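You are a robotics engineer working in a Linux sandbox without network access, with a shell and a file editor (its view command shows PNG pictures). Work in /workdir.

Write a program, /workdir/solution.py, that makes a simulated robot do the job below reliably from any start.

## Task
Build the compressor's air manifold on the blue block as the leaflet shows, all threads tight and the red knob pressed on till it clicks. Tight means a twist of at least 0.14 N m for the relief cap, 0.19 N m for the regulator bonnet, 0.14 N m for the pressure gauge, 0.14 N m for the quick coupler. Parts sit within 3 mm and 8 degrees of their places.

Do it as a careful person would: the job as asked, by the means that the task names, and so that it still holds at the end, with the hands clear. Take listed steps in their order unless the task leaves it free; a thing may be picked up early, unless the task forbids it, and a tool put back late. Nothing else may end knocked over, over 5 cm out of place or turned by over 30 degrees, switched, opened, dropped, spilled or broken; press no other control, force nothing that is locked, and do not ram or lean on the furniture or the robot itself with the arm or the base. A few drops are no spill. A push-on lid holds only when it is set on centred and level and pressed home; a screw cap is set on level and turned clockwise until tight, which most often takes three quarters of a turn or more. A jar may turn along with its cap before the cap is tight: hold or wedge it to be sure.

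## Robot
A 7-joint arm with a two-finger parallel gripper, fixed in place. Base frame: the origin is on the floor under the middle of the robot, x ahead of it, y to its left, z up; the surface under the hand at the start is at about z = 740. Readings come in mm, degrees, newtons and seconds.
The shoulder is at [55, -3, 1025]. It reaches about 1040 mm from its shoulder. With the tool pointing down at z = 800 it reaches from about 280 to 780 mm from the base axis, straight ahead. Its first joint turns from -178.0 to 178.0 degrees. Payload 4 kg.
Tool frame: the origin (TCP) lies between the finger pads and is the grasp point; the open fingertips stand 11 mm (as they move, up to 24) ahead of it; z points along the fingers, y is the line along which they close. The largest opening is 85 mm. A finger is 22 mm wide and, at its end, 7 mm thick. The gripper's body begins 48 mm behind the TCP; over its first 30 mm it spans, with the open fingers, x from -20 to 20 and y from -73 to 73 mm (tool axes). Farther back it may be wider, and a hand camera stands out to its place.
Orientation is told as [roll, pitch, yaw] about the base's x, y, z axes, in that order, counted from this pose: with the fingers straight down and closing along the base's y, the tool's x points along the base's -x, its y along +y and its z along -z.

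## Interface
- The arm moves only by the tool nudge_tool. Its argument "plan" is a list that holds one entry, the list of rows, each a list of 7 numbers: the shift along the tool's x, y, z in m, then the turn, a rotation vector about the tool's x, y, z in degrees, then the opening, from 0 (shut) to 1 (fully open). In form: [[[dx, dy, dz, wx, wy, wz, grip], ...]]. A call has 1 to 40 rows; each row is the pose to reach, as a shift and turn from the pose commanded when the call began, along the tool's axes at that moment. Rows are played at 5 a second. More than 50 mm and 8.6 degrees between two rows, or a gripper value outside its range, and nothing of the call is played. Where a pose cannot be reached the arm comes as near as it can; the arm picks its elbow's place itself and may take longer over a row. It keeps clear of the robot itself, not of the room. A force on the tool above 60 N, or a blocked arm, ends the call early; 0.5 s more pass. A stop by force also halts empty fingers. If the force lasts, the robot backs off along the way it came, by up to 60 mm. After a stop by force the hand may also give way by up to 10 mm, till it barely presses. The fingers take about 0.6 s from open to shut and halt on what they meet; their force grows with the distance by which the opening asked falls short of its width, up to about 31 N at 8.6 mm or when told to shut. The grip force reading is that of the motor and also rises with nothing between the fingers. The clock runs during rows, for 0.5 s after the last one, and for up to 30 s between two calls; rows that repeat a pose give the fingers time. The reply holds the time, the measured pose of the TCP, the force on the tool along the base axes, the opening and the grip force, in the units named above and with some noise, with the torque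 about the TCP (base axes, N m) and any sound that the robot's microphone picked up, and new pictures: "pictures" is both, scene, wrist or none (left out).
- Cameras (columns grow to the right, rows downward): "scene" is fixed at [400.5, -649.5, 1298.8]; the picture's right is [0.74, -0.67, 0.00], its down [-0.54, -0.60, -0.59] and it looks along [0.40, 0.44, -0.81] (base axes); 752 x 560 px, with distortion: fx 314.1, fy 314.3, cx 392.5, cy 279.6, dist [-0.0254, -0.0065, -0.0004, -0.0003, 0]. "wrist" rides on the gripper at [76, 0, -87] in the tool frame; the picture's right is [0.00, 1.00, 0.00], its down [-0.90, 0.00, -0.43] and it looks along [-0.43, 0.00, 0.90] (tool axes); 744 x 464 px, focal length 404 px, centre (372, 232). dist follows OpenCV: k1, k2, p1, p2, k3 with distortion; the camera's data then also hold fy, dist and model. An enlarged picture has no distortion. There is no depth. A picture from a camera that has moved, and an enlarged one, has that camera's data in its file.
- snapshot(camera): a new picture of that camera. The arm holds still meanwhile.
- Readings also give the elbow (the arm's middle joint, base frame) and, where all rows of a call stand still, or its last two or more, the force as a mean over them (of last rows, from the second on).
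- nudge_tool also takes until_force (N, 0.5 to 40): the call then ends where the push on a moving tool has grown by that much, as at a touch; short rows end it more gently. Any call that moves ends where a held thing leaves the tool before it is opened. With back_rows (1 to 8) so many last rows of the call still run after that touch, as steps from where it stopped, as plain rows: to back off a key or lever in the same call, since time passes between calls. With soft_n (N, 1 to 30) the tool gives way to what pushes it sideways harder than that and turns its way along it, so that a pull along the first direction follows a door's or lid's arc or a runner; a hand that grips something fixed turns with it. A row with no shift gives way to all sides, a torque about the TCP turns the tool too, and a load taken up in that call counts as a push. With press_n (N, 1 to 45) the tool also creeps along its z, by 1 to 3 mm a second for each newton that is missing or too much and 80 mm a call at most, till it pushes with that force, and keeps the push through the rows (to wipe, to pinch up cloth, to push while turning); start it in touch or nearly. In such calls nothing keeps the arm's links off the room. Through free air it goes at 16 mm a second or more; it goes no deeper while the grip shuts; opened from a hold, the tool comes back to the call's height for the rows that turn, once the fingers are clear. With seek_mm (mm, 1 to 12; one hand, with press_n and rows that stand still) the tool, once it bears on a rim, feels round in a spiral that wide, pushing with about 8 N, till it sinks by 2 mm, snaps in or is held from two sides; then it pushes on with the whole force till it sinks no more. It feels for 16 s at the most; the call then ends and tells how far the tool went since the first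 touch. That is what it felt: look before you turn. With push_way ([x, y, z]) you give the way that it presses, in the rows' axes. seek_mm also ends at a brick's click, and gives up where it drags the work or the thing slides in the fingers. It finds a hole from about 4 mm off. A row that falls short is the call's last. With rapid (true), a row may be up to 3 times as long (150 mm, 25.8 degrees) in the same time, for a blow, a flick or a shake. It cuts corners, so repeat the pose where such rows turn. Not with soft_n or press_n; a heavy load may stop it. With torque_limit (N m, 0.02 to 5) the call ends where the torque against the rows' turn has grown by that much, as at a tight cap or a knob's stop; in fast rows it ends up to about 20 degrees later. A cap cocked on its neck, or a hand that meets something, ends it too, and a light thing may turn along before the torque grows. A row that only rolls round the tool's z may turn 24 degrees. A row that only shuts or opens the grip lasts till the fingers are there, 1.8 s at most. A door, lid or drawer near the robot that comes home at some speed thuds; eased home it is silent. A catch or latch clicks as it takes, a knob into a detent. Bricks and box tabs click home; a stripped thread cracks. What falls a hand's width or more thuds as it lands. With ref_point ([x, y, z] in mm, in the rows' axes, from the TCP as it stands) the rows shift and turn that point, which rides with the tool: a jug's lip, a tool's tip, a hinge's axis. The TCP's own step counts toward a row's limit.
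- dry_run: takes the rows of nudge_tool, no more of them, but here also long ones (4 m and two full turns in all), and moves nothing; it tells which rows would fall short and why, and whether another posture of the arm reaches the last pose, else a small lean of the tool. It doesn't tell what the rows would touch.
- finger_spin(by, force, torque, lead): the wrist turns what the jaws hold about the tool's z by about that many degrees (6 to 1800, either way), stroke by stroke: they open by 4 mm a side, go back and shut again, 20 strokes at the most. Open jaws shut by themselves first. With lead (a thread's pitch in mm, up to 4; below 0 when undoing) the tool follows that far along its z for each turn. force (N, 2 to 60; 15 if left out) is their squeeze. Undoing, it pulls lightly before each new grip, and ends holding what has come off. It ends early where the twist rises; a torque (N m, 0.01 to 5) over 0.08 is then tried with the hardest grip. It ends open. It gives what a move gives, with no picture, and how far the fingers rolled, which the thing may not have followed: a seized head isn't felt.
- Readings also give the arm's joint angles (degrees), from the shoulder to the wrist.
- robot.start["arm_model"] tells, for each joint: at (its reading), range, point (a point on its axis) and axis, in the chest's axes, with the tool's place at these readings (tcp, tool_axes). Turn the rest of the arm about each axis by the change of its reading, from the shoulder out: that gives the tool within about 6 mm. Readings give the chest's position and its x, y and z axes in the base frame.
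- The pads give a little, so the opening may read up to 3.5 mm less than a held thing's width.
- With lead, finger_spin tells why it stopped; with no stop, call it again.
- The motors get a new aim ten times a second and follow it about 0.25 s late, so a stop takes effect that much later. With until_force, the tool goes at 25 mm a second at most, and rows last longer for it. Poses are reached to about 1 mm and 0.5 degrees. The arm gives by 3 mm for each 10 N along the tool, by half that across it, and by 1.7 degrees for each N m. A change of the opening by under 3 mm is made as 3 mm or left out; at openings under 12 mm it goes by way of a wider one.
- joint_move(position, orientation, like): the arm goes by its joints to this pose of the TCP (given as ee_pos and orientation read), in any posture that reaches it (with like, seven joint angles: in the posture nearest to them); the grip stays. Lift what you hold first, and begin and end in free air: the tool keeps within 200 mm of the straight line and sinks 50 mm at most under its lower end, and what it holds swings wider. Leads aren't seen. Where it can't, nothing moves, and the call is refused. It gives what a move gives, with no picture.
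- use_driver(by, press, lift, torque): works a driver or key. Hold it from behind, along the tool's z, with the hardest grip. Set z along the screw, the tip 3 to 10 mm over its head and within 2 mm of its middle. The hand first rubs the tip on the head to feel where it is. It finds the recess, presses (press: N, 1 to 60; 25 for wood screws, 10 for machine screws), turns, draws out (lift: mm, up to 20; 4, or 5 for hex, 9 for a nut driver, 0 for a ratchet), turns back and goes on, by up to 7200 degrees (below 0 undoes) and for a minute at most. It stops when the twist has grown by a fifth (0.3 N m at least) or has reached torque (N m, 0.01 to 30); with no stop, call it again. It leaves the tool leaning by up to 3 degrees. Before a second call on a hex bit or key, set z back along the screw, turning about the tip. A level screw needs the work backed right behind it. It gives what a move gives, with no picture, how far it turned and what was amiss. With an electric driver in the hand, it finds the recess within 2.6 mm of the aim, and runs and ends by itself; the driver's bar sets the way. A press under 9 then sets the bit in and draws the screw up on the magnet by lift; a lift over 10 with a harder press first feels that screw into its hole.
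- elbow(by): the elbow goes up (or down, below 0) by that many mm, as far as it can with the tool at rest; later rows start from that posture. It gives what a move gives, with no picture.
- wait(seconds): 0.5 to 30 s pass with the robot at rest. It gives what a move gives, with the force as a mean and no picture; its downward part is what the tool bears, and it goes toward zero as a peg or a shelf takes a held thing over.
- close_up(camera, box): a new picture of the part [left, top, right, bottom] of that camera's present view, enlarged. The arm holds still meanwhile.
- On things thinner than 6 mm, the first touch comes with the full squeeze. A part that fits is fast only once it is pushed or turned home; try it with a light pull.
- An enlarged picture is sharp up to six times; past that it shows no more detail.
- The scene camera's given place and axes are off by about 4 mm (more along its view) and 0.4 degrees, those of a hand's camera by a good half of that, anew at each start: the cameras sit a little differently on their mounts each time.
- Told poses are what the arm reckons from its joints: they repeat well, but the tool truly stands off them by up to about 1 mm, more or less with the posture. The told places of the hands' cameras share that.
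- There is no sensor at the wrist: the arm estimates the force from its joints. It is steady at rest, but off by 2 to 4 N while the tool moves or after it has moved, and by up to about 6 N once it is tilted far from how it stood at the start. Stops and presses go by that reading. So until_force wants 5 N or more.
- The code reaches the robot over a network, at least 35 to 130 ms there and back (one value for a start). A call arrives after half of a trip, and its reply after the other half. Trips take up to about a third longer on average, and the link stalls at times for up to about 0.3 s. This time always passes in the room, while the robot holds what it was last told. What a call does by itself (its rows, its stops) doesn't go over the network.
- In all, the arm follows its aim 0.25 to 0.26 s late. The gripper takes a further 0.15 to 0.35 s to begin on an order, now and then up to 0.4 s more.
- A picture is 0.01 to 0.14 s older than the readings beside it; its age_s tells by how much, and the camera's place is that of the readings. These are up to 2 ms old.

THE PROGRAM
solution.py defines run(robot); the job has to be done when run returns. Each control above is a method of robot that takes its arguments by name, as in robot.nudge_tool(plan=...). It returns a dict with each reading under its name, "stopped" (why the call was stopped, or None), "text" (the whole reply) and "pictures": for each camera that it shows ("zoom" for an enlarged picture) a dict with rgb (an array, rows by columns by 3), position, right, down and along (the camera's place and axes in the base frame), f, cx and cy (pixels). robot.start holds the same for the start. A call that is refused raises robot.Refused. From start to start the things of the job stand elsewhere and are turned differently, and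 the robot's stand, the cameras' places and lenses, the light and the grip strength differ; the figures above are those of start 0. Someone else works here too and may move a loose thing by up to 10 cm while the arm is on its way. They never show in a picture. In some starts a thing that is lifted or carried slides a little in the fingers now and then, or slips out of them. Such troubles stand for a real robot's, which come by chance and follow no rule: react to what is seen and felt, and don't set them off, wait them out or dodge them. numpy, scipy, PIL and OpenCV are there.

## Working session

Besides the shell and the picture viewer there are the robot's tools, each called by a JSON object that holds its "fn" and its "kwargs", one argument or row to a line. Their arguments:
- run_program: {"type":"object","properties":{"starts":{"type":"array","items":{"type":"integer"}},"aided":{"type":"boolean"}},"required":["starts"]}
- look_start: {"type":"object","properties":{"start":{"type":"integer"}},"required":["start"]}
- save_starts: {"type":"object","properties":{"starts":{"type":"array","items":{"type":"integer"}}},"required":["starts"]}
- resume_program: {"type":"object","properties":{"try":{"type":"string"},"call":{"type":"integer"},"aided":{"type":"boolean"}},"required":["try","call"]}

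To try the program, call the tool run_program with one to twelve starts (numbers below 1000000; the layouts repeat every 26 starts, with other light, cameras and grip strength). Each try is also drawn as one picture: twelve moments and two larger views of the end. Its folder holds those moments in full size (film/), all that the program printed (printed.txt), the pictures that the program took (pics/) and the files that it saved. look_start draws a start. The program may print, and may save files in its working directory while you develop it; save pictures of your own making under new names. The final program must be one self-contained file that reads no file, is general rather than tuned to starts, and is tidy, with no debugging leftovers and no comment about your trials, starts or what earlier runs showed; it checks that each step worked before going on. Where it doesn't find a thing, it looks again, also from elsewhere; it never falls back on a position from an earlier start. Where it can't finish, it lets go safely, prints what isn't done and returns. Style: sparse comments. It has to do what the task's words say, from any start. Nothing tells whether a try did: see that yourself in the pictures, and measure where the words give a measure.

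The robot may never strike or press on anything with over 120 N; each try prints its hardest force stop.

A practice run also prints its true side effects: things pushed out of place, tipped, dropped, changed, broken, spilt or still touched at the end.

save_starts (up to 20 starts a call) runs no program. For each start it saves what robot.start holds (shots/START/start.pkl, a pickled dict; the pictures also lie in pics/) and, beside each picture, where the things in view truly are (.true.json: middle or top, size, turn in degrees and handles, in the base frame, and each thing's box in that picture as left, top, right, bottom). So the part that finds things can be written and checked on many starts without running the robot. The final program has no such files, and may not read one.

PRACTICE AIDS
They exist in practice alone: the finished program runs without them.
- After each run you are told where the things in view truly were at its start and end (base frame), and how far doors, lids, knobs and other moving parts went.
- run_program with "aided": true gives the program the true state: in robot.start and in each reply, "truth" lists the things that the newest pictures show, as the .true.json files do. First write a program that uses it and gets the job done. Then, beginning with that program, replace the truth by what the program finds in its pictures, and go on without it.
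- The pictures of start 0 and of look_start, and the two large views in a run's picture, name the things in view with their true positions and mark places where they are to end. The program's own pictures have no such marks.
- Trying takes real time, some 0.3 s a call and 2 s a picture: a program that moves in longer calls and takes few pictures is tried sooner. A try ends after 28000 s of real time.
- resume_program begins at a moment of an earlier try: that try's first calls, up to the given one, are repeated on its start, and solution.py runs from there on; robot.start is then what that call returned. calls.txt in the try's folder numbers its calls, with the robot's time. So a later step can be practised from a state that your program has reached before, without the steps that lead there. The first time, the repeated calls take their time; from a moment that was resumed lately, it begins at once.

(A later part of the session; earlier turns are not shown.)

```bash
cd /workdir && cat src/50_bench_work.py src/15_parts.py
```

```text
# ---------------------------------------------------------------- looking and handling

class Worker:
    def __init__(self, robot):
        self.robot, self.arm = robot, Arm(robot)
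        self.bench, self.mistakes, self.last_seen = None, [], {}

    def go(self, at, frame, held=None, skip=()):
        arm = self.arm
        for _ in range(2):
            if arm.follow(route(self.bench, arm, at, frame, held, skip)):
                raise Trouble('the arm met something on its way')
            if arm.off(at, frame) < 4:
                return
            self.lift_elbow(0)
        raise Trouble('a pose is out of reach')

    def lift_elbow(self, beyond=25):
        if abs(self.arm.joints[2]) > beyond:
            self.arm.read(self.robot.elbow(by=150))

    def survey_poses(self, block):
        side = 1 if (self.arm.at - block.centre) @ block.axes[:, 0] > 0 else -1
        stations = [(x, 100, 25) for x in (300, 100, -100, -300)] + [(x, -130, 31) for x in (-300, -100, 100, 300)]
        return [camera_pose(block.place([x * side, y, -BLOCK_HEIGHT]), 390, tool_frame(block.yaw + 90, pitch))
                for x, y, pitch in stations]

    def fly(self, at, frame):
        arm = self.arm
        poses = arm.swing((arm.aim, arm.aim_frame), (at, frame), arm.joints[6])
        arm.follow(poses + poses[-1:])

    def survey(self):
        """Finds the block, the hand camera's error and all that stands round the block."""
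        arm = self.arm
        arm.look()
        scene = View(self.robot.start['pictures']['scene'])
        block = spot_block(scene)
        block = fit_block(block, [scene], np.zeros(6), (10, 6, 4, 3), slack=(30, 30, 0.01, 10))[0]
        arm.move(arm.aim * [1, 1, 0] + Z * 1060)
        self.lift_elbow(10)
        views = []
        for pose in self.survey_poses(block):
            self.fly(*pose)
            views.append(arm.look())
        block = fit_block(block, views, np.zeros(6), (12, 8, 5, 3, 2), mount_slack=(2.5, 0.3))[0]
        side, close = np.sign((arm.at - block.centre) @ block.axes[:, 0]), []
        for x, yaw, pitch in ((70, 170, 10), (-70, 90, -5), (-70, 0, 25), (70, 10, -10)):
            target = block.place(X * x * side)
            self.fly(*camera_pose(target, 270, tool_frame(block.yaw + yaw, pitch)))
            close.append(arm.look(target, 75))
        block, arm.mount, agree = fit_block(block, views + close, np.zeros(6), (5, 4, 3, 2, 1.5, 1, 0.7, 0.5), mount_slack=(2.5, 0.3))
        bench = self.bench = Bench(block, views)
        bench.loose = find_parts(KINDS + (COUPLER,), self.spots(), bench, views)
        bench.loose = [self.refine(part, views, part)[0] for part in bench.loose]
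        bench.map_others(views)

    def spots(self):
        return self.bench.block.place(lattice(span(-420, 420, 3), span(-320, 260, 3), (0,)))

    def refine(self, part, views, own=None, reaches=(3, 2, 1.5, 1, 0.7)):
        """Fits a resting part to the edges."""
        turn = 8 if 30 < part.tilt < 150 else 0.01
        return fit_part(part, views, reaches, (3, 3, 0.05, 0.05, 0.05, turn),
                        hidden=lambda eye, points: self.bench.hidden(eye, points, [own]))

    def viewpoint(self, part, avoid=None, distances=(270, 320)):
        """A pose from which the hand camera sees all of the part from close by."""
        arm, bench = self.arm, self.bench
        options = [camera_pose(part.middle, distance, tool_frame(yaw, pitch))
                   for yaw in range(0, 360, 20) for pitch in (0, 12, 25, 37, 48) for distance in distances]
        ats, frames = (np.array(column) for column in zip(*options))
        eyes = ats + frames @ CAMERA_AT
        cost = arm.strain(ats, frames) + norm(eyes - part.middle) / 150 + abs(angle_between(eyes - part.middle, Z) - 22) / 25
        cost += angle_between(frames[..., 0] * [1, 1, 0], arm.frame[:, 0] * [1, 1, 0]) / 150
        if avoid is not None:
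            cost += over(35, angle_between(eyes - part.middle, avoid - part.middle)) / 8
        outline = np.vstack(part.clouds(-1.0))
        for index in np.argsort(cost)[:40]:
            cost[index] += 6 * bench.hidden(eyes[index], outline, [part]).mean() - 100
        for index in np.argsort(cost):
            if clearance(bench, ats[index], frames[index], 85) > 12:
                return ats[index], frames[index]
        raise Trouble(f'no place to look at the {part.kind.name} from')

    def recognise(self, part, views):
        """The pose that the views bear out best near the part's, and how well."""
        bench = self.bench
        colours = [bench.unexplained(view, [part]) for view in views]
        spots = part.middle + lattice(span(-12, 12, 1.5), span(-12, 12, 1.5), (0,))
        found = sorted(candidates(part.kind, spots, bench, views, colours), key=lambda entry: -entry[0])
        best, best_score = None, 0.0
        for _, _, guess in found[:5]:
            guess, agree = self.refine(guess, views, part)
            score = judge(guess, np.zeros((1, 3)), views, colours)[0][0] + agree + 0.08 * (guess.tilt < 10)
            if score > best_score:
                best, best_score = guess, score
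        return best, best_score

    def replace(self, old, new):
        self.bench.loose = [part for part in self.bench.loose if part is not old] + ([new] if new is not None else [])

    def missing(self):
        kinds = list(KINDS + (COUPLER,))
        for part in self.bench.loose + self.bench.fitted:
            kinds.remove(part.kind)
        return kinds

    def take_stock(self, views):
        """Strikes off the parts that are no longer in their places and looks for all that are missing."""
        bench = self.bench
        for part in list(bench.loose):
            outline = np.vstack(part.clouds(-1.0))
            clear = [view for view in views if view.lookup(view.project(outline))[2].mean() > 0.9
                     and bench.hidden(view.at, outline, [part]).mean() < 0.3]
            if clear and judge(part, np.zeros((1, 3)), clear, [bench.unexplained(view, [part]) for view in clear])[0] < 0.15:
                self.lose(part)
        if self.missing():
            spots = self.spots()
            spots = spots[np.any([view.lookup(view.project(spots))[2] for view in views], 0)]
            for part in find_parts(self.missing(), spots, bench, views, self.mistakes):
                bench.loose.append(self.refine(part, views)[0])

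    def lose(self, part):
        self.last_seen[part.kind] = part.middle
        self.replace(part, None)

    def search(self, kind):
        """Looks round the place where the part was last seen, then over the whole bench."""
        arm, bench = self.arm, self.bench
        rounds = [self.survey_poses(bench.block)]
        if kind in self.last_seen:
            spot = Part.standing(kind, self.last_seen[kind] * [1, 1, 0] + Z * bench.table)
            first = self.viewpoint(spot, distances=(340, 380))
            rounds.insert(0, [first, self.viewpoint(spot, first[0] + first[1] @ CAMERA_AT, (340, 380))])
        for poses in rounds:
            views = []
            for pose in poses:
                self.go(*pose)
                views.append(arm.look())
            self.take_stock(views)
            if any(part.kind is kind for part in bench.loose):
                return

    def find(self, kind):
        """A loose part of this kind, freshly seen from close by."""
        arm = self.arm
        for _ in range(5):
            parts = [part for part in self.bench.loose if part.kind is kind]
            if not parts:
                self.search(kind)
                continue
            part = min(parts, key=lambda part: part.tilt + norm(part.middle - self.bench.block.place(Y * 150)))
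            found = self.inspect(part)
            if found is not None:
                return found
        raise Trouble(f'the {kind.name} is nowhere to be seen')

    def inspect(self, part):
        arm = self.arm
        self.lift_elbow()
        self.go(*self.viewpoint(part))
        if arm.opening < 85:
            arm.grip(85)
        found, score = self.recognise(part, [arm.look(part.middle, part.reach + 22)])
        if score > 0.9:
            self.replace(part, found)
        else:
            self.lose(part)
            self.mistakes.append(part)
        self.take_stock([arm.look()])
        return found if any(found is part for part in self.bench.loose) else None

    def stages(self):
        """Free spots on the table between the robot and the block, the best first."""
        bench = self.bench
        local = lattice(span(-150, 150, 30), (130, 150, 170), (-BLOCK_HEIGHT,))
        spots = bench.block.place(local)
        room = np.min([norm((spots - part.middle) * [1, 1, 0]) - part.reach for part in bench.loose], 0)
        return spots[np.argsort(over(150, room) + abs(local[:, 0]) / 5 + abs(local[:, 1] - 150) / 2)]

    def plan(self, part, choices, targets, most=np.inf):
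        """The best grasp, target and pose of the tool at the target."""
        for count, grasp in enumerate(grasps(part, choices, self.bench, self.arm)):
            if count > 25 or grasp.cost > most:
                return None
            for target in targets:
                found = placing(grasp, target, self.bench, self.arm, [part])
                if found:
                    return grasp, target, *found[1:]

    def plan_staging(self, part):
        """A move that stands the part up in the open or, failing that, lays it down there."""
        kind, bench = part.kind, self.bench
        loose, bench.loose = bench.loose, [other for other in bench.loose if other is not part] or bench.racks
        spots = self.stages()[:3]
        bench.loose = loose
        standing = [Part.standing(kind, spot) for spot in spots]
        axis = rotation(Z * bench.block.yaw) @ rotation(Y * kind.lying_tilt) @ Z
        lying = [Part.resting(kind, spot, axis * [way, way, 1]) for spot in spots[:2] for way in (1, -1)]
        at_stage = norm((part.middle - spots[0]) * [1, 1, 0]) < 20 or part.tilt < 30
        for choices, targets, most in ((side_grasps(part, 0), standing, np.inf if at_stage else 5.5),
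                                       (side_grasps(part, kind.lying_tilt), lying, np.inf), (end_grasps(part), lying, np.inf)):
            plan = self.plan(part, choices, targets, most)
            if plan:
                return plan
        raise Trouble(f'no way to take the {kind.name}')

    def pick(self, part, grasp):
        """Takes the part and lifts it a little; gives its pose in the hand."""
        arm = self.arm
        self.go(grasp.at + Z * HOVER, grasp.frame)
        arm.settle(grasp.at + Z * HOVER, grasp.frame)
        seen, agree = self.refine(part, [arm.look(part.middle, part.reach + 10)], part, (2, 1.5, 1, 0.7, 0.5))
        at, frame = grasp.follow(seen)
        arm.play([(at + Z * HOVER, frame)] * 3, [grasp.opening] * 3)
        if arm.move(at + Z * 4, frame, step=6, until_force=8):
            raise Trouble('the fingers met something')
        arm.settle(at + Z * 4, frame)
        arm.move(at, frame, step=2, rest=1, until_force=8)
        arm.grip(0)
        held = seen.seen_from(arm.at, arm.frame)
        if abs(arm.gap - grasp.width + 1) > 3:
            raise Trouble(f'the grip on the {part.kind.name} is wrong')
        self.lose(part)
        held = Part(part.kind, held.middle * [1, 0, 1], held.axis * [1, 0, 1] if abs(held.axis[1]) < 0.7 else Y * held.axis[1])
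        arm.move(arm.aim + Z * 20, step=7, rest=1)
        if arm.gap < grasp.width - 4:
            raise Trouble(f'the {part.kind.name} slipped out')
        return held

    def in_hand(self, held):
        arm = self.arm
        part = held.carried_to(arm.at, arm.frame)
        view = arm.look(part.middle, part.reach + 8)
        seen, agree = fit_part(part, [view], (2, 1.5, 1, 0.7, 0.5), (2, 0.7, 2, 0.3, 3, 0.3), arm.frame)
        return seen.seen_from(arm.at, arm.frame), agree

    def pose_for(self, held, target, frame):
        frame = turn_onto(frame @ held.axis, target.axis) @ frame
        return target.middle - frame @ held.middle, frame

    def release(self, opening):
        arm = self.arm
        arm.grip(opening)
        arm.move(arm.aim + Z * HOVER, step=9)

    def stage(self, part):
        arm = self.arm
        grasp, target, at, frame = self.plan_staging(part)
        held = self.pick(part, grasp)
        self.in_hand(held)
        at, frame = self.pose_for(held, target, frame)
        self.go(at + Z * 20, frame, held)
        self.in_hand(held)
        arm.move(at + Z * 4, step=6)
        arm.settle(at + Z * 4, frame)
        arm.move(at - Z * 0.7, step=0.8, rest=1, until_force=5)
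        self.bench.loose.append(target)
        self.release(grasp.opening)
        return target


# ---------------------------------------------------------------- the parts

class Kind:
    """A turned shape, the way up that it is fitted, from the foot: each step's top, radius and colour.

    hold is the step to grip, tips the height at which the fingers end when it is fitted from above.
    """

    def __init__(self, name, steps, hold=0, tips=0.0, lying_tilt=90.0):
        self.name, self.hold, self.tips, self.lying_tilt = name, hold, tips, lying_tilt
        self.tops, self.radii, self.colours = (np.array(column) for column in zip(*steps))
        self.bottoms = np.append(0.0, self.tops[:-1])
        self.length, self.radius = self.tops[-1], self.radii.max()
        self.reach = np.hypot(self.length / 2, self.radius)

    def rest_height(self, axis):
        """Height of the middle over the surface that the part rests on."""
        ends = np.stack([self.bottoms, self.tops]) - self.length / 2
        return (self.radii * np.sqrt(max(0.0, 1 - axis[2] ** 2)) - ends * axis[2]).max()


POPPET = Kind('relief poppet', [(3, 6.0, BLACK), (18, 6.0, RED), (26, 3.5, RED)], hold=1, tips=12)
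SMALL_SPRING = Kind('small spring', [(24, 6.3, STEEL)], hold=0, tips=11)
CAP = Kind('relief cap', [(18, 14.1, BRASS), (50, 11.75, BRASS)], hold=1, tips=26, lying_tilt=94.2)
PIN = Kind('valve pin', [(17, 4.5, BRASS), (20, 8.3, BLACK), (30.2, 8.3, BRASS), (31, 7.8, BRASS)], hold=2, tips=24)
PISTON = Kind('regulator piston', [(24, 18, WHITE), (32, 6.9, WHITE)], hold=0, tips=15)
LARGE_SPRING = Kind('large spring', [(32, 10.3, BRASS)], hold=0, tips=15)
BONNET = Kind('regulator bonnet', [(29, 26, BLACK), (34, 25, BLACK), (62.6, 15.8, BLACK), (75, 5, STEEL)],
              hold=2, tips=40, lying_tilt=107.7)
KNOB = Kind('regulator knob', [(20, 18.8, RED), (24, 18.3, RED), (25, 17.6, RED)], hold=0, tips=7)
GAUGE = Kind('pressure gauge', [(10, 4.9, BRASS), (18, 7.5, BRASS), (39.4, 21, STEEL), (40, 20.4, WHITE)], hold=2, tips=21)
COUPLER = Kind('quick coupler', [(10, 6.25, BRASS), (20, 10.9, BRASS), (26, 9.25, BRASS), (48, 12.5, STEEL)], hold=3, tips=28)
KINDS = (POPPET, SMALL_SPRING, CAP, PIN, PISTON, LARGE_SPRING, BONNET, KNOB, GAUGE, COUPLER)


class Part:
    def __init__(self, kind, middle, axis):
        self.kind, self.middle, self.axis = kind, np.array(middle, float), unit(axis)
        self.reach = kind.reach

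    @classmethod
    def standing(cls, kind, foot):
        return cls(kind, foot + Z * kind.length / 2, Z)

    @classmethod
    def resting(cls, kind, spot, axis):
        return cls(kind, spot + Z * kind.rest_height(axis), axis)

    def at(self, height):
        return self.middle + self.axis * (height - self.kind.length / 2)

    @property
    def foot(self):
        return self.at(0.0)

    @property
    def tilt(self):
        return angle_between(self.axis, Z)

    def seen_from(self, at, frame):
        return Part(self.kind, (self.middle - at) @ frame, self.axis @ frame)

    def carried_to(self, at, frame):
        return Part(self.kind, at + frame @ self.middle, frame @ self.axis)

    def distance(self, points):
        shift = points - self.foot
        height = shift @ self.axis
        radius = np.sqrt(np.maximum((shift * shift).sum(-1) - height ** 2, 0))
        kind = self.kind
        out = radius[..., None] - kind.radii
        past = np.maximum(kind.bottoms - height[..., None], height[..., None] - kind.tops)
        return (np.hypot(np.maximum(out, 0), np.maximum(past, 0)) + np.minimum(np.maximum(out, past), 0)).min(-1)

    def pierce(self, eye, points, shrink=0.0):
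        """Where the rays from the eye through the points (at 1) enter each step; infinite where they miss it."""
        frame, kind = frame_along(self.axis), self.kind
        start, rays = (eye - self.foot) @ frame, (points - eye) @ frame
        a = (rays[:, :2] ** 2).sum(1, keepdims=True) + 1e-9
        b = rays[:, :2] @ start[:2, None]
        root = b * b - a * (start[:2] @ start[:2] - (kind.radii - shrink) ** 2)
        wide = np.sqrt(np.maximum(root, 0))
        rise = np.where(abs(rays[:, 2:]) < 1e-9, 1e-9, rays[:, 2:])
        low, high = (kind.bottoms + shrink - start[2]) / rise, (kind.tops - shrink - start[2]) / rise
        enter = np.maximum((-b - wide) / a, np.minimum(low, high))
        leave = np.minimum((-b + wide) / a, np.maximum(low, high))
        return np.where((root > 0) & (enter < leave), enter, np.inf)

    def hides(self, eye, points):
        return self.pierce(eye, points, 0.3).min(1) < 1

    def clouds(self, grow=0.0):
        """Points on both rims of each step."""
        frame, kind = frame_along(self.axis), self.kind
        return [self.foot + np.vstack([circle(Z * z, radius + grow, 16)[0] for z in (bottom - grow, top + grow)]) @ frame.T
                for bottom, top, radius in zip(kind.bottoms, kind.tops, kind.radii)]

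    def edges(self, eye, bevel=0.3):
        """Points and tangents on the outline and the rims that can be seen from the eye."""
        frame, kind = frame_along(self.axis, eye - self.middle), self.kind
        away = ((eye - self.foot) @ frame)[0]
        pieces = []
        for bottom, top, radius in zip(kind.bottoms, kind.tops, kind.radii):
            pieces += [circle(Z * z, radius - bevel, int(5 * radius)) for z in (bottom + bevel, top - bevel)]
            if away > 2 * radius:
                heights = span(bottom + 1, top - 1, 1.0)[:, None] * Z
                for side in (-1, 1):
                    rim = radius * heading(side * np.degrees(np.arccos(radius / away)))
                    pieces.append((rim + heights, np.tile(Z, (len(heights), 1))))
        points, tangents = (np.vstack(p) @ frame.T for p in zip(*pieces))
        points = points + self.foot
        seen = self.pierce(eye, points, bevel + 0.03).min(1) > 1
        return points[seen], tangents[seen]


def fit_part(part, views, reaches, slack, frame=np.eye(3), hidden=None):
    """Fits a part to the edges; slack is how far it may shift along and turn about the frame's axes."""
    prior = np.diag(1 / np.array(slack, float) ** 2)
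    moved = np.zeros(6)
    for reach in reaches:
        rows = []
        for view in views:
            points, tangents = part.edges(view.at)
            seen = view.lookup(view.project(points))[2]
            if hidden is not None:
                seen &= ~hidden(view.at, points)
            if seen.sum() > 5:
                offset, strength, gradient = view.find_edges(points[seen], tangents[seen], reach)
                turn = np.radians(np.cross(points[seen] - part.middle, gradient))
                weight = strength / (strength + 4) * min(1.0, view.scale(part.middle) / 3)
                rows.append(np.column_stack([gradient @ frame, turn @ frame, offset, weight]))
        if not rows:
            return part, 0.0
        rows = np.vstack(rows)
        step = robust_solve(rows[:, :6], rows[:, 6], rows[:, 7], reach, prior, -moved)
        moved += step
        part = Part(part.kind, part.middle + frame @ step[:3], rotation(frame @ step[3:]) @ part.axis)
    agree = (abs(rows[:, 6] - rows[:, :6] @ step) < 0.45) & (rows[:, 7] > 0.3 * rows[:, 7].max())
    return part, agree.mean()
```

```bash
cd /workdir && cat src/05_hand.py src/10_view.py src/20_world.py
```

```text
# ---------------------------------------------------------------- the gripper's shape

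def tip_ahead(gap):
    return 10.2 + 57.15 * (np.sqrt(1 - ((gap / 2 - 5) / 57.15) ** 2) - 0.755)


def finger_bars(gap):
    """One finger's links as bars in the tool's yz plane: both ends, half thickness, half width along x."""
    y, z = gap / 2, tip_ahead(gap)
    knuckle = np.interp(gap, (0, 43, 85), (55, 61, 62)), np.interp(gap, (0, 43, 85), (-63, -75, -87))
    return [((y + 3.5, z - 3.5), (y + 3.5, z - 34), 3.5, 11.0),
            ((y + 9.5, z - 9.5), (y + 9.5, z - 40), 3.5, 7.5),
            ((y + 8, z - 45), (y + 25.5, z - 51), 6.5, 14.0),
            ((y + 7.5, z - 44), (13, -77), 6.0, 19.5),
            ((y + 25.5, z - 51), knuckle, 6.5, 14.0)]


def finger_links(gap, grow=0.0, step=1e3):
    """Points on each link of both fingers, in the tool frame."""
    links = []
    for start, end, thick, wide in finger_bars(gap):
        start, end = np.array([0, *start]), np.array([0, *end])
        along, length = unit(end - start), norm(end - start)
        thick, wide = thick + grow, wide + grow
        grid = lattice(span(-wide, wide, step), (-thick, thick), span(-thick, length + thick, step))
        points = start + grid @ np.array([X, np.cross(along, X), along])
        links += [points, points * [1, -1, 1]]
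    return links



def box_faces(spans, step):
    points = lattice(*(span(low, high, step) for low, high in spans))
    return points[((points == points.min(0)) | (points == points.max(0))).any(1)]


@lru_cache(maxsize=None)
def hand_cloud(gap):
    """Points on the hand and wrist in the tool frame, and the room that each needs."""
    links = finger_links(gap, step=4.5)
    boxes = [((-15, 15), (-24, 24), (-70, -49)), ((-20, 20), (-42, 42), (-102, -72)), ((-55, -33), (-18, 18), (-118, -84)),
             ((38, 97), (-22, 22), (-118, -83)), ((38, 78), (-44, 44), (-166, -138))]
    groups = [(np.vstack(links[:4]), 0.8), (np.vstack(links[4:]), 2.5), (box_faces(boxes[0], 5), 2.5)]
    groups += [(box_faces(box, 9), 5.0) for box in boxes[1:]]
    groups += [(circle(Z * z, 40, 24)[0], 6.0) for z in span(-95, -165, 12)]
    groups += [(circle(Z * z, 50, 20)[0], 12.0) for z in span(-185, -WRIST - 50, 20)]
    return np.vstack([points for points, _ in groups]), np.concatenate([np.full(len(points), need) for points, need in groups])


def fingertip_cloud(gap):
    z = tip_ahead(gap)
    half = np.vstack([lattice(span(-11, 11, 7.5), (gap / 2, gap / 2 + 7), (z, z - 14)),
                      lattice((-7.5, 0, 7.5), (gap / 2 + 13,), (z - 6, z - 20))])
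    return np.vstack([half, half * [1, -1, 1]])

# ---------------------------------------------------------------- pictures

class View:
    """A picture with its camera; mount is the hand camera's error (shift and turn in its own axes)."""

    def __init__(self, picture, mount=np.zeros(6), gap=None):
        self.f, self.cx, self.cy = picture['f'], picture['cx'], picture['cy']
        self.rgb = np.ascontiguousarray(picture['rgb'][..., :3])
        if picture.get('dist') is not None:
            lens = np.array([[self.f, 0, self.cx], [0, picture.get('fy', self.f), self.cy], [0, 0, 1]])
            self.rgb = cv2.undistort(self.rgb, lens, np.array(picture['dist'], float))
        self.height, self.width = self.rgb.shape[:2]
        self.told_at = np.array(picture['position'], float)
        axes = np.column_stack([picture['right'], picture['down'], picture['along']])
        self.told_axes = Rotation.from_matrix(axes).as_matrix()
        self.set_mount(mount)
        self.tone = cv2.GaussianBlur(self.rgb.astype(np.float32), (0, 0), 0.8)
        self.free = np.ones((self.height, self.width), bool)
        if gap is not None:
            self.mask_fingers(gap)

    def set_mount(self, mount):
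        self.at = self.told_at + self.told_axes @ mount[:3]
        self.axes = self.told_axes @ rotation(mount[3:])

    def mask_fingers(self, gap):
        along = unit(CAMERA_ALONG)
        tool = self.told_axes @ np.array([Y, np.cross(along, Y), along])
        tcp = self.told_at - tool @ CAMERA_AT
        mask = np.zeros((self.height, self.width), np.uint8)
        for link in finger_links(gap, grow=0.4):
            self.cover(mask, tcp + link @ tool.T)
        self.free = mask == 0

    def project(self, points):
        local = (points - self.at) @ self.axes
        return local[..., :2] / np.maximum(local[..., 2:], 1.0) * self.f + [self.cx, self.cy]

    def scale(self, point):
        return self.f / np.maximum((point - self.at) @ self.axes[:, 2], 1.0)

    def on_level(self, pixels, z):
        flat = (np.asarray(pixels, float) - [self.cx, self.cy]) / self.f
        rays = np.concatenate([flat, np.ones_like(flat[..., :1])], -1) @ self.axes.T
        return self.at + rays * ((z - self.at[2]) / np.minimum(rays[..., 2:], -1e-3))

    def lookup(self, pixels):
        """Rows, columns and whether the pixels are in sight."""
        u, v = np.rint(pixels[..., 0]).astype(int), np.rint(pixels[..., 1]).astype(int)
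        inside = (u >= 1) & (u < self.width - 1) & (v >= 1) & (v < self.height - 1)
        u, v = np.clip(u, 0, self.width - 1), np.clip(v, 0, self.height - 1)
        return v, u, inside & self.free[v, u]

    def shades(self):
        """Redness, blueness and lightness on a logarithmic scale."""
        logs = np.log(self.tone + 6)
        return np.dstack([logs[..., 0] - logs[..., 1], logs[..., 2] - logs[..., 1], logs.max(-1)])

    def colours(self, table):
        """Each pixel's material, judged against the table's shade."""
        shades = self.shades()
        like_table = self.free & (abs(shades[..., :2] - table[:2]).max(-1) < 0.06)
        if like_table.mean() > 0.1:
            table = np.median(shades[like_table][::7], 0)
        red, blue, light = cv2.split(shades - table)
        tests = [(~self.free, KNOWN), ((red > 0.45) & (blue > -0.22), RED),
                 ((red > 0.03) & (blue < -0.12 - 0.85 * red), BRASS), ((blue > 0.15) & (red < -0.05), BLUE),
                 (red - blue > 0.21, WOOD), (self.tone[..., 0] > 245, WHITE), (red + blue < 0.1, TABLE),
                 (light < -0.5, BLACK), (light > 0.3, WHITE)]
        return np.select(*zip(*tests), STEEL).astype(np.uint8)

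    def cover(self, mask, points, value=1):
        """Fills the outline of a convex cloud of points."""
        points = points[(points - self.at) @ self.axes[:, 2] > 20]
        if len(points) > 2:
            cv2.fillConvexPoly(mask, cv2.convexHull(self.project(points).round().astype(np.int32)), value)

    def find_edges(self, points, tangents, reach):
        """The strongest edge near each model point: its offset in mm, its strength and the offset's gradient."""
        pixels = self.project(points)
        along = unit(self.project(points + 0.05 * tangents) - pixels)
        normal = np.column_stack([-along[:, 1], along[:, 0]])
        scale = self.scale(points)
        reach = max(reach * np.median(scale), 1.5)
        steps = np.arange(-np.ceil(reach) - 2, np.ceil(reach) + 2.1, 0.5)
        line = pixels[:, None] + normal[:, None] * steps[:, None]
        profile = 0
        for side in (-1.5, 0.0, 1.5):
            at = (line + side * along[:, None]).astype(np.float32)
            profile = profile + cv2.remap(self.tone, at[..., 0], at[..., 1], cv2.INTER_LINEAR) / 3
        change = profile[:, 2:] - profile[:, :-2]
        grey = change.mean(-1, keepdims=True)
        slope = np.sqrt(grey[..., 0] ** 2 + 3 * ((change - grey) ** 2).sum(-1))
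        slope = slope * self.lookup(line[:, 1:-1])[2]
        left, mid, right = slope[:, :-2], slope[:, 1:-1], slope[:, 2:]
        steps = steps[2:-2]
        merit = np.sqrt(mid) * np.exp(-0.5 * (steps / reach) ** 2) * (mid >= left) * (mid > right) * (left * right > 0)
        rows, best = np.arange(len(points)), merit.argmax(1)
        a, b, c = left[rows, best], mid[rows, best], right[rows, best]
        offset = steps[best] + 0.25 * (a - c) / np.minimum(a - 2 * b + c, -1e-6)
        found = (merit[rows, best] > 0) & self.lookup(pixels)[2]
        flat = (pixels - [self.cx, self.cy]) / self.f
        gradient = np.column_stack([normal, -(normal * flat).sum(1)]) @ self.axes.T
        return np.where(found, offset / scale, 0.0), b * found, gradient


def table_shade(views):
    """The commonest shade in the views."""
    shades = np.vstack([view.shades()[view.free][::11] for view in views])
    shade = np.median(shades, 0)
    for _ in range(5):
        shade = np.median(shades[abs(shades[:, :2] - shade[:2]).max(1) < 0.06], 0)
    return shade


def circle(centre, radius, count=48):
    angles = np.arange(count) * 360.0 / count
    return centre + radius * heading(angles), heading(angles + 90)


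def robust_solve(jacobian, offset, weight, reach, prior, pull):
    """Reweighted least squares step with a Gaussian prior."""
    step = np.zeros(jacobian.shape[1])
    for _ in range(5):
        w = weight / (1 + ((offset - jacobian @ step) / (0.4 * reach)) ** 2) ** 2
        step = np.linalg.solve((jacobian * w[:, None]).T @ jacobian + prior, (jacobian.T * w) @ offset + prior @ pull)
    return step


# ---------------------------------------------------------------- the block

class Block:
    """Middle of the top face, and the heading from the couplers' end to the relief valve's."""

    def __init__(self, centre, yaw):
        self.centre, self.yaw = np.array(centre, float), yaw

    @property
    def axes(self):
        return rotation(Z * self.yaw)

    @property
    def table(self):
        return self.centre[2] - BLOCK_HEIGHT

    def place(self, local):
        return self.centre + np.asarray(local, float) @ self.axes.T

    def port(self, name):
        return self.place(X * PORTS[name][0])

    def edges(self, ports):
        pieces = [circle(np.array([PORTS[n][0], 0, PORTS[n][1]]), PORTS[n][2]) for n in ports]
        for side in (-1, 1):
            for run, across, k in ((X, Y, 0), (Y, X, 1)):
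                steps = span(2 - BLOCK_HALF[k], BLOCK_HALF[k] - 2, 2.0)[:, None]
                pieces.append((steps * run + side * BLOCK_HALF[1 - k] * across, np.tile(run, (len(steps), 1))))
        points, tangents = (np.vstack(p) for p in zip(*pieces))
        return self.place(points), tangents @ self.axes.T


def blue_mask(rgb):
    r, g, b = cv2.split(cv2.GaussianBlur(rgb.astype(np.float32), (0, 0), 1.0))
    return (b > 1.3 * r + 8) & (b > 1.08 * g)


def spot_block(view):
    """A first guess of the block from a picture that shows all of it."""
    level = TABLE_GUESS + BLOCK_HEIGHT
    blue = blue_mask(view.rgb)
    labels, count = ndimage.label(ndimage.binary_opening(blue))
    best, best_miss = None, 45.0
    for index in np.nonzero(np.bincount(labels.ravel())[1:] > 150)[0] + 1:
        pixels = np.argwhere(labels == index)[:, ::-1]
        flat = view.on_level(pixels, level)[:, :2].astype(np.float32)
        corners = cv2.boxPoints(cv2.minAreaRect(flat))
        length, width = sorted((corners[1] - corners[0], corners[2] - corners[1]), key=norm, reverse=True)
        middle = np.append(corners.mean(0), level)
        # The sides show too and shift the outline toward the camera.
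        skirt = (middle - view.at) * BLOCK_HEIGHT / (view.at[2] - level + BLOCK_HEIGHT) * [1, 1, 0]
        miss = sum(abs(norm(side) - 2 * half - abs(unit(side) @ skirt[:2]))
                   for side, half in ((length, BLOCK_HALF[0]), (width, BLOCK_HALF[1])))
        if miss < best_miss:
            best, best_miss = Block(middle + skirt / 2, float(yaw_of(length))), miss
    if best is not None:
        cups = [circle(best.place([side * PORTS['regulator'][0], 0, 8]), 13)[0] for side in (1, -1)]
        covered = [blue[view.lookup(view.project(cup))[:2]].mean() for cup in cups]
        best.yaw += 180 * (covered[0] > covered[1])
    return best


def fit_block(block, views, mount, reaches, ports=tuple(PORTS), slack=(30, 30, 3, 10), mount_slack=(1e-3, 1e-3)):
    """Fits the block, and the camera's mount with it, to the edges; gives the share of edges that agree."""
    block, mount = Block(block.centre, block.yaw), np.array(mount, float)
    prior = np.diag(1 / np.concatenate([slack, np.repeat(mount_slack, 3)]) ** 2)
    moved = np.zeros(10)
    for reach in reaches:
        points, tangents = block.edges(ports)
        rows = []
        for view in views:
            view.set_mount(mount)
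            offset, strength, gradient = view.find_edges(points, tangents, reach)
            turn = np.radians(np.cross(points - block.centre, gradient)[:, 2])
            swing = np.radians(np.cross(points - view.at, gradient))
            weight = strength / (strength + 6) * min(1.0, view.scale(block.centre) / 3)
            seen = view.lookup(view.project(points))[2]
            rows.append(np.column_stack([gradient, turn, -gradient @ view.axes, -swing @ view.axes, offset, weight])[seen])
        rows = np.vstack(rows)
        step = robust_solve(rows[:, :10], rows[:, 10], rows[:, 11], reach, prior, -moved)
        moved += step
        block.centre += step[:3]
        block.yaw += step[3]
        mount += step[4:]
    for view in views:
        view.set_mount(mount)
    agree = (abs(rows[:, 10] - rows[:, :10] @ step) < 0.5) & (rows[:, 11] > 0.1)
    return block, mount, agree.mean() if len(rows) > 60 else 0.0



# ---------------------------------------------------------------- the bench

class Solid:
    """A convex body."""

    def __init__(self, corners):
        self.corners, self.middle = corners, corners.mean(0)
        self.reach = norm(corners - self.middle).max()
        self.planes = np.unique(ConvexHull(corners).equations.round(4), axis=0)

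    def distance(self, points):
        return (points @ self.planes[:, :3].T + self.planes[:, 3]).max(-1)

    def hides(self, eye, points):
        start, end = (p @ self.planes[:, :3].T + self.planes[:, 3] + 0.3 for p in (eye, points))
        cross = start / np.where(abs(start - end) < 1e-9, 1e-9, start - end)
        enter = np.where(start > end, cross, 0).max(1).clip(0)
        leave = np.where(start <= end, cross, 1).min(1).clip(max=1)
        return enter < leave

    def clouds(self, grow=0.0):
        corners = self.corners + grow * np.sign(self.corners - self.middle)
        share = span(0, 1, 0.1)[:, None, None, None]
        return [(corners * share + corners[:, None] * (1 - share)).reshape(-1, 3)]


# The fixture, measured from the middle of the block's top: spans of boxes, then feet, heights and radii of studs.
RACKS = [((67.5, 317.5), (-140, -100), (-36, -12)), ((-297.5, -77.5), (-140, -100), (-36, -12))]
FITTINGS = [((80, 105), (-46, 46), (-36, -32)), ((-115, -90), (-46, 46), (-36, -32)), ((152, 176), (-8, 8), (-26, -10))]
PEGS = [((102.5, -120, -12), 8, 6.5), ((227.5, -120, -12), 13, 3.5)]
STUDS = [((PORTS['regulator'][0], 0, 0), RIM_HEIGHT, 21.8), ((PORTS['relief'][0], 0, 0), RIM_HEIGHT, 9.8)]
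STUDS += [((x, -120, -12), 0.5, 4.2) for x in (75.5, 309.5, -85.5, -289.5)]
LEAFLET = np.array([(x, y, z) for x in (-210, 210) for y, z in ((0, 0), (-135, 266), (-193, 0))], float)
ZONE_LOW, ZONE_HIGH = np.array([-520.0, -340.0]), np.array([520.0, 330.0])


def find_leaflet(block, views, colours):
    """The wedge whose white front, with the bare table round it, agrees best with the pictures."""
    front = span(-200, 200, 20)[:, None] * X
    sides = [np.array([x, -135 * k, 266 * k]) for x in (-205, 205) for k in span(0.02, 0.3, 0.04)]
    paper = np.vstack([front + [0, -2.5, 5], sides])
    bare = np.vstack([front + Y * 4, lattice((-215, 215), span(-10, 4, 2), (0,))])
    best = np.array([0.0, -220.0, 0.0])
    for steps in ((span(-140, 140, 10), span(-70, 70, 5), span(-12, 12, 2)),
                  (span(-10, 10, 2), span(-6, 6, 1), span(-2, 2, 0.4))):
        tries = best + lattice(*steps)
        turns = np.stack([heading(tries[:, 2]), heading(tries[:, 2] + 90), np.tile(Z, (len(tries), 1))], 1)
        feet = tries * [1, 1, 0] - Z * BLOCK_HEIGHT
        score = 0
        for points, wanted in ((paper, (WHITE, STEEL)), (bare, (TABLE,))):
            points = block.place(feet[:, None] + points @ turns)
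            votes, counts = 0, 0
            for view, colour in zip(views, colours):
                rows, columns, seen = view.lookup(view.project(points))
                votes, counts = votes + seen * np.isin(colour[rows, columns], wanted), counts + seen
            score = score + (votes / np.maximum(counts, 1)).mean(1) / 2
        index = np.argmax(score > score.max() - 1e-9)
        best = tries[score > score.max() - 0.01].mean(0)
    if score[index] > 0.7:
        return Solid(block.place(best * [1, 1, 0] - Z * BLOCK_HEIGHT + LEAFLET @ rotation(Z * best[2]).T))


class Bench:
    """All that stands on the table: the fixture, the leaflet, the parts, and other things as a field of distances."""
    CELL = 8.0

    def __init__(self, block, views):
        self.shade = table_shade(views)
        self.loose, self.fitted, self.field = [], [], None
        self.set_block(block)
        self.leaflet = find_leaflet(block, views, [view.colours(self.shade) for view in views])

    def set_block(self, block):
        self.block, self.table = block, block.table
        body = [(-half, half) for half in BLOCK_HALF] + [(-BLOCK_HEIGHT, 0)]
        self.body, *boxes = (Solid(block.place(lattice(*box))) for box in [body] + RACKS + FITTINGS)
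        self.racks, self.fittings = boxes[:len(RACKS)], boxes[len(RACKS):]
        studs = [Part.standing(Kind('stud', [(height, radius, STEEL)]), block.place(foot)) for foot, height, radius in PEGS + STUDS]
        self.pegs = studs[:len(PEGS)]
        self.fittings += studs[len(PEGS):]

    def things(self, skip=()):
        things = [self.body, self.leaflet] + self.racks + self.pegs + self.fittings + self.loose + self.fitted
        return [thing for thing in things if thing is not None and not any(thing is other for other in skip)]

    def level(self, spots):
        """Height of the surface under the spots."""
        level = np.full(spots.shape[:-1], self.table)
        for box in self.racks + [self.body]:
            level[box.distance(spots * [1, 1, 0] + Z * (self.table + 10)) < 0] = box.corners[:, 2].max()
        return level

    def room(self, points, skip=(), limit=30.0):
        """Distance from each point to the nearest thing but the table, up to a limit."""
        flat = points.reshape(-1, 3)
        room = np.full(len(flat), limit)
        if self.field is not None:
            cells = ((flat - self.block.centre) @ self.block.axes - self.field_low) / self.CELL
            room = np.minimum(room, ndimage.map_coordinates(self.field, cells.T, order=1, mode='nearest'))
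        low, high = flat.min(0), flat.max(0)
        for thing in self.things(skip):
            if norm(thing.middle - np.clip(thing.middle, low, high)) < thing.reach + limit:
                near = np.nonzero(((flat - thing.middle) ** 2).sum(1) < (thing.reach + limit) ** 2)[0]
                room[near] = np.minimum(room[near], thing.distance(flat[near]))
        return room.reshape(points.shape[:-1])

    def hidden(self, eye, points, skip=()):
        hidden = np.zeros(len(points), bool)
        way = unit(points.mean(0) - eye)
        for thing in self.things(skip):
            if norm(np.cross(thing.middle - eye, way)) < thing.reach + 50:
                hidden |= thing.hides(eye, points)
        return hidden

    def unexplained(self, view, skip=()):
        """The view's colours, with all that is already known struck out."""
        colours = view.colours(self.shade)
        mask = np.zeros_like(colours)
        for box in self.racks + [self.body]:
            view.cover(mask, box.clouds(1.0)[0])
        top = np.zeros_like(colours)
        for box in self.racks:
            view.cover(top, box.corners[box.corners[:, 2] > box.middle[2]])
        colours[(mask > top) & np.isin(colours, (BLACK, TABLE))] = KNOWN
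        plain = [self.body] + self.racks + self.pegs
        for thing in self.things(list(skip) + plain):
            for cloud in thing.clouds(1.0):
                view.cover(colours, cloud, KNOWN)
        colours[[0, -1]] = colours[:, [0, -1]] = KNOWN
        return colours

    def map_others(self, views):
        """Carves away all space through which some view sees the table or a known thing."""
        self.field_low = np.append(ZONE_LOW - 200, -BLOCK_HEIGHT)
        axes = [np.arange(low, high, self.CELL) for low, high in zip(self.field_low, np.append(ZONE_HIGH + 200, 400))]
        local = lattice(*axes).reshape(*map(len, axes), 3)
        clear = []
        for view in views:
            free = np.isin(view.colours(self.shade), (TABLE, KNOWN)).astype(np.uint8)
            for thing in self.things():
                for cloud in thing.clouds(6.0):
                    view.cover(free, cloud)
            clear.append(cv2.morphologyEx(free, cv2.MORPH_CLOSE, np.ones((7, 7), np.uint8)) > 0)
        full = np.zeros(local.shape[:3], bool)
        standing = np.ones(local.shape[:2], bool)
        for level in range(full.shape[2]):
            points = self.block.place(local[:, :, level][standing])
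            carved, watched = np.zeros((2, len(points)), bool)
            for view, free in zip(views, clear):
                rows, columns, seen = view.lookup(view.project(points))
                carved |= seen & free[rows, columns]
                watched |= seen
            if level == 0:
                near = local[:, :, 0][standing]
                carved |= (near[:, 1] > 200) & (abs(near[:, 0]) < 450) & ~watched
            standing[standing] = ~carved
            if level == 0:
                standing = ndimage.binary_opening(standing, np.ones((2, 2), bool))
            full[:, :, level] = standing
        self.field = (ndimage.distance_transform_edt(~full) - 0.5) * self.CELL if full.any() else None


# ---------------------------------------------------------------- finding parts

# How well each colour in the picture (columns) bears out a material (rows); the first row is for a part's surroundings.
MERIT = np.array([[0.0, -0.5, -0.5, -0.2, -0.4, -0.3, 0.0, 0.0, 0.0],
                  [-1.0, 1.0, -1.0, -0.3, 0.2, -0.3, -0.1, -0.3, 0.0],
                  [-1.0, -1.0, 1.0, -0.2, -0.5, -0.7, -0.3, -0.3, 0.0],
                  [-1.0, -0.5, -0.3, 1.0, -1.0, 0.4, -0.5, -0.3, 0.0],
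                  [-1.0, -1.0, -1.0, -0.5, 1.0, 0.6, -0.5, -0.3, 0.0],
                  [-0.3, -0.7, -1.0, 0.2, 0.8, 1.0, -0.2, -0.3, 0.0]], np.float32)


def resting_axes(kind, step=15):
    return [Z, -Z] + [rotation(Z * yaw) @ rotation(Y * kind.lying_tilt) @ Z for yaw in range(0, 360, step)]


def judge(part, shifts, views, colours):
    """How well the colours bear out the part at each shift: the share of its outline, and the area."""
    step = max(1.1, part.reach / 11)
    line = np.arange(-np.ceil(part.reach / step) - 3, np.ceil(part.reach / step) + 3.5) * step
    merit, seen, areas = 0.0, 0.0, []
    for view, colour in zip(views, colours):
        centres = view.project(part.middle + shifts)
        if not (abs(centres - [view.width / 2, view.height / 2]) < [view.width / 2, view.height / 2]).all(1).any():
            continue
        points = part.middle + lattice(line, line) @ frame_along(part.middle - view.at)[:, :2].T
        entry = part.pierce(view.at, points)
        material = np.where(entry.min(1) < np.inf, part.kind.colours[entry.argmin(1)], 0)
        used = cv2.dilate((material > 0).astype(np.uint8).reshape(len(line), -1), np.ones((3, 3), np.uint8), iterations=2).ravel() > 0
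        pixels = np.rint(centres[:, None] + view.project(points[used]) - view.project(part.middle)).astype(int)
        found = colour[pixels[..., 1].clip(0, view.height - 1), pixels[..., 0].clip(0, view.width - 1)]
        merit = merit + MERIT[material[used], found].sum(1)
        seen = seen + (found[:, material[used] > 0] != KNOWN).sum(1)
        areas.append((material > 0).sum())
    if not areas:
        return np.zeros(len(shifts)), np.zeros(len(shifts))
    share = merit / np.maximum(seen, 0.8 * np.mean(areas))
    return share, share * np.mean(areas) * step ** 2


def candidates(kind, spots, bench, views, colours):
    """The likeliest resting pose of this kind in each patch of spots that shows its colours."""
    spots = spots * [1, 1, 0] + Z * bench.level(spots)[:, None]
    wanted = MERIT[kind.colours].max(0) > 0.5
    masks = []
    for view, colour in zip(views, colours):
        size = int(max(5, kind.radius * view.scale(spots.mean(0)))) | 1
        masks.append(cv2.blur(wanted[colour].astype(np.float32), (size, size)) > 0.3)
    likely = np.zeros(len(spots), bool)
    for height in (kind.radius, kind.length / 2 + 4):
        votes, counts = 0, 0
        for view, colour, blobs in zip(views, colours, masks):
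            rows, columns, seen = view.lookup(view.project(spots + Z * height))
            near = blobs[rows, columns]
            votes, counts = votes + seen * near, counts + seen * ((colour[rows, columns] != KNOWN) | (near > 0))
        likely |= votes > 0.55 * counts
    spots = spots[likely]
    if not len(spots):
        return []
    found = []
    patches = np.unique(np.floor(spots / [48, 48, 5]), axis=0, return_inverse=True)[1].ravel()
    for patch in np.unique(patches):
        group = spots[patches == patch]
        first = group[len(group) // 2]
        for axes in np.split(resting_axes(kind), (1, 2)):
            best = (0.0, 0.0, None)
            for axis in axes:
                part = Part.resting(kind, first, axis)
                share, area = judge(part, group - first, views, colours)
                index = area.argmax()
                if area[index] > best[0] and share[index] > 0.2:
                    best = area[index] * (1.1 if axis[2] > 0.9 else 1), share[index], Part(kind, part.middle + group[index] - first, axis)
            if best[2] is not None:
                found.append(best)
    return found


def find_parts(kinds, spots, bench, views, mistakes=()):
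    """Places the wanted kinds on the spots, those that explain most of the pictures first."""
    colours = [bench.unexplained(view) for view in views]
    found = [entry for kind in dict.fromkeys(kinds) for entry in candidates(kind, spots, bench, views, colours)
             if not any(old.kind is kind and norm(old.middle - entry[2].middle) < 8 for old in mistakes)]
    wanted, parts = list(kinds), []
    for area, share, part in sorted(found, key=lambda entry: -entry[0] * entry[1]):
        core = part.at(span(2, part.kind.length - 2, 3)[:, None])
        if part.kind in wanted and share > 0.3 and all(other.distance(core).min() > 1 for other in parts):
            wanted.remove(part.kind)
            part.share, part.area = share, area
            parts.append(part)
    return parts
```

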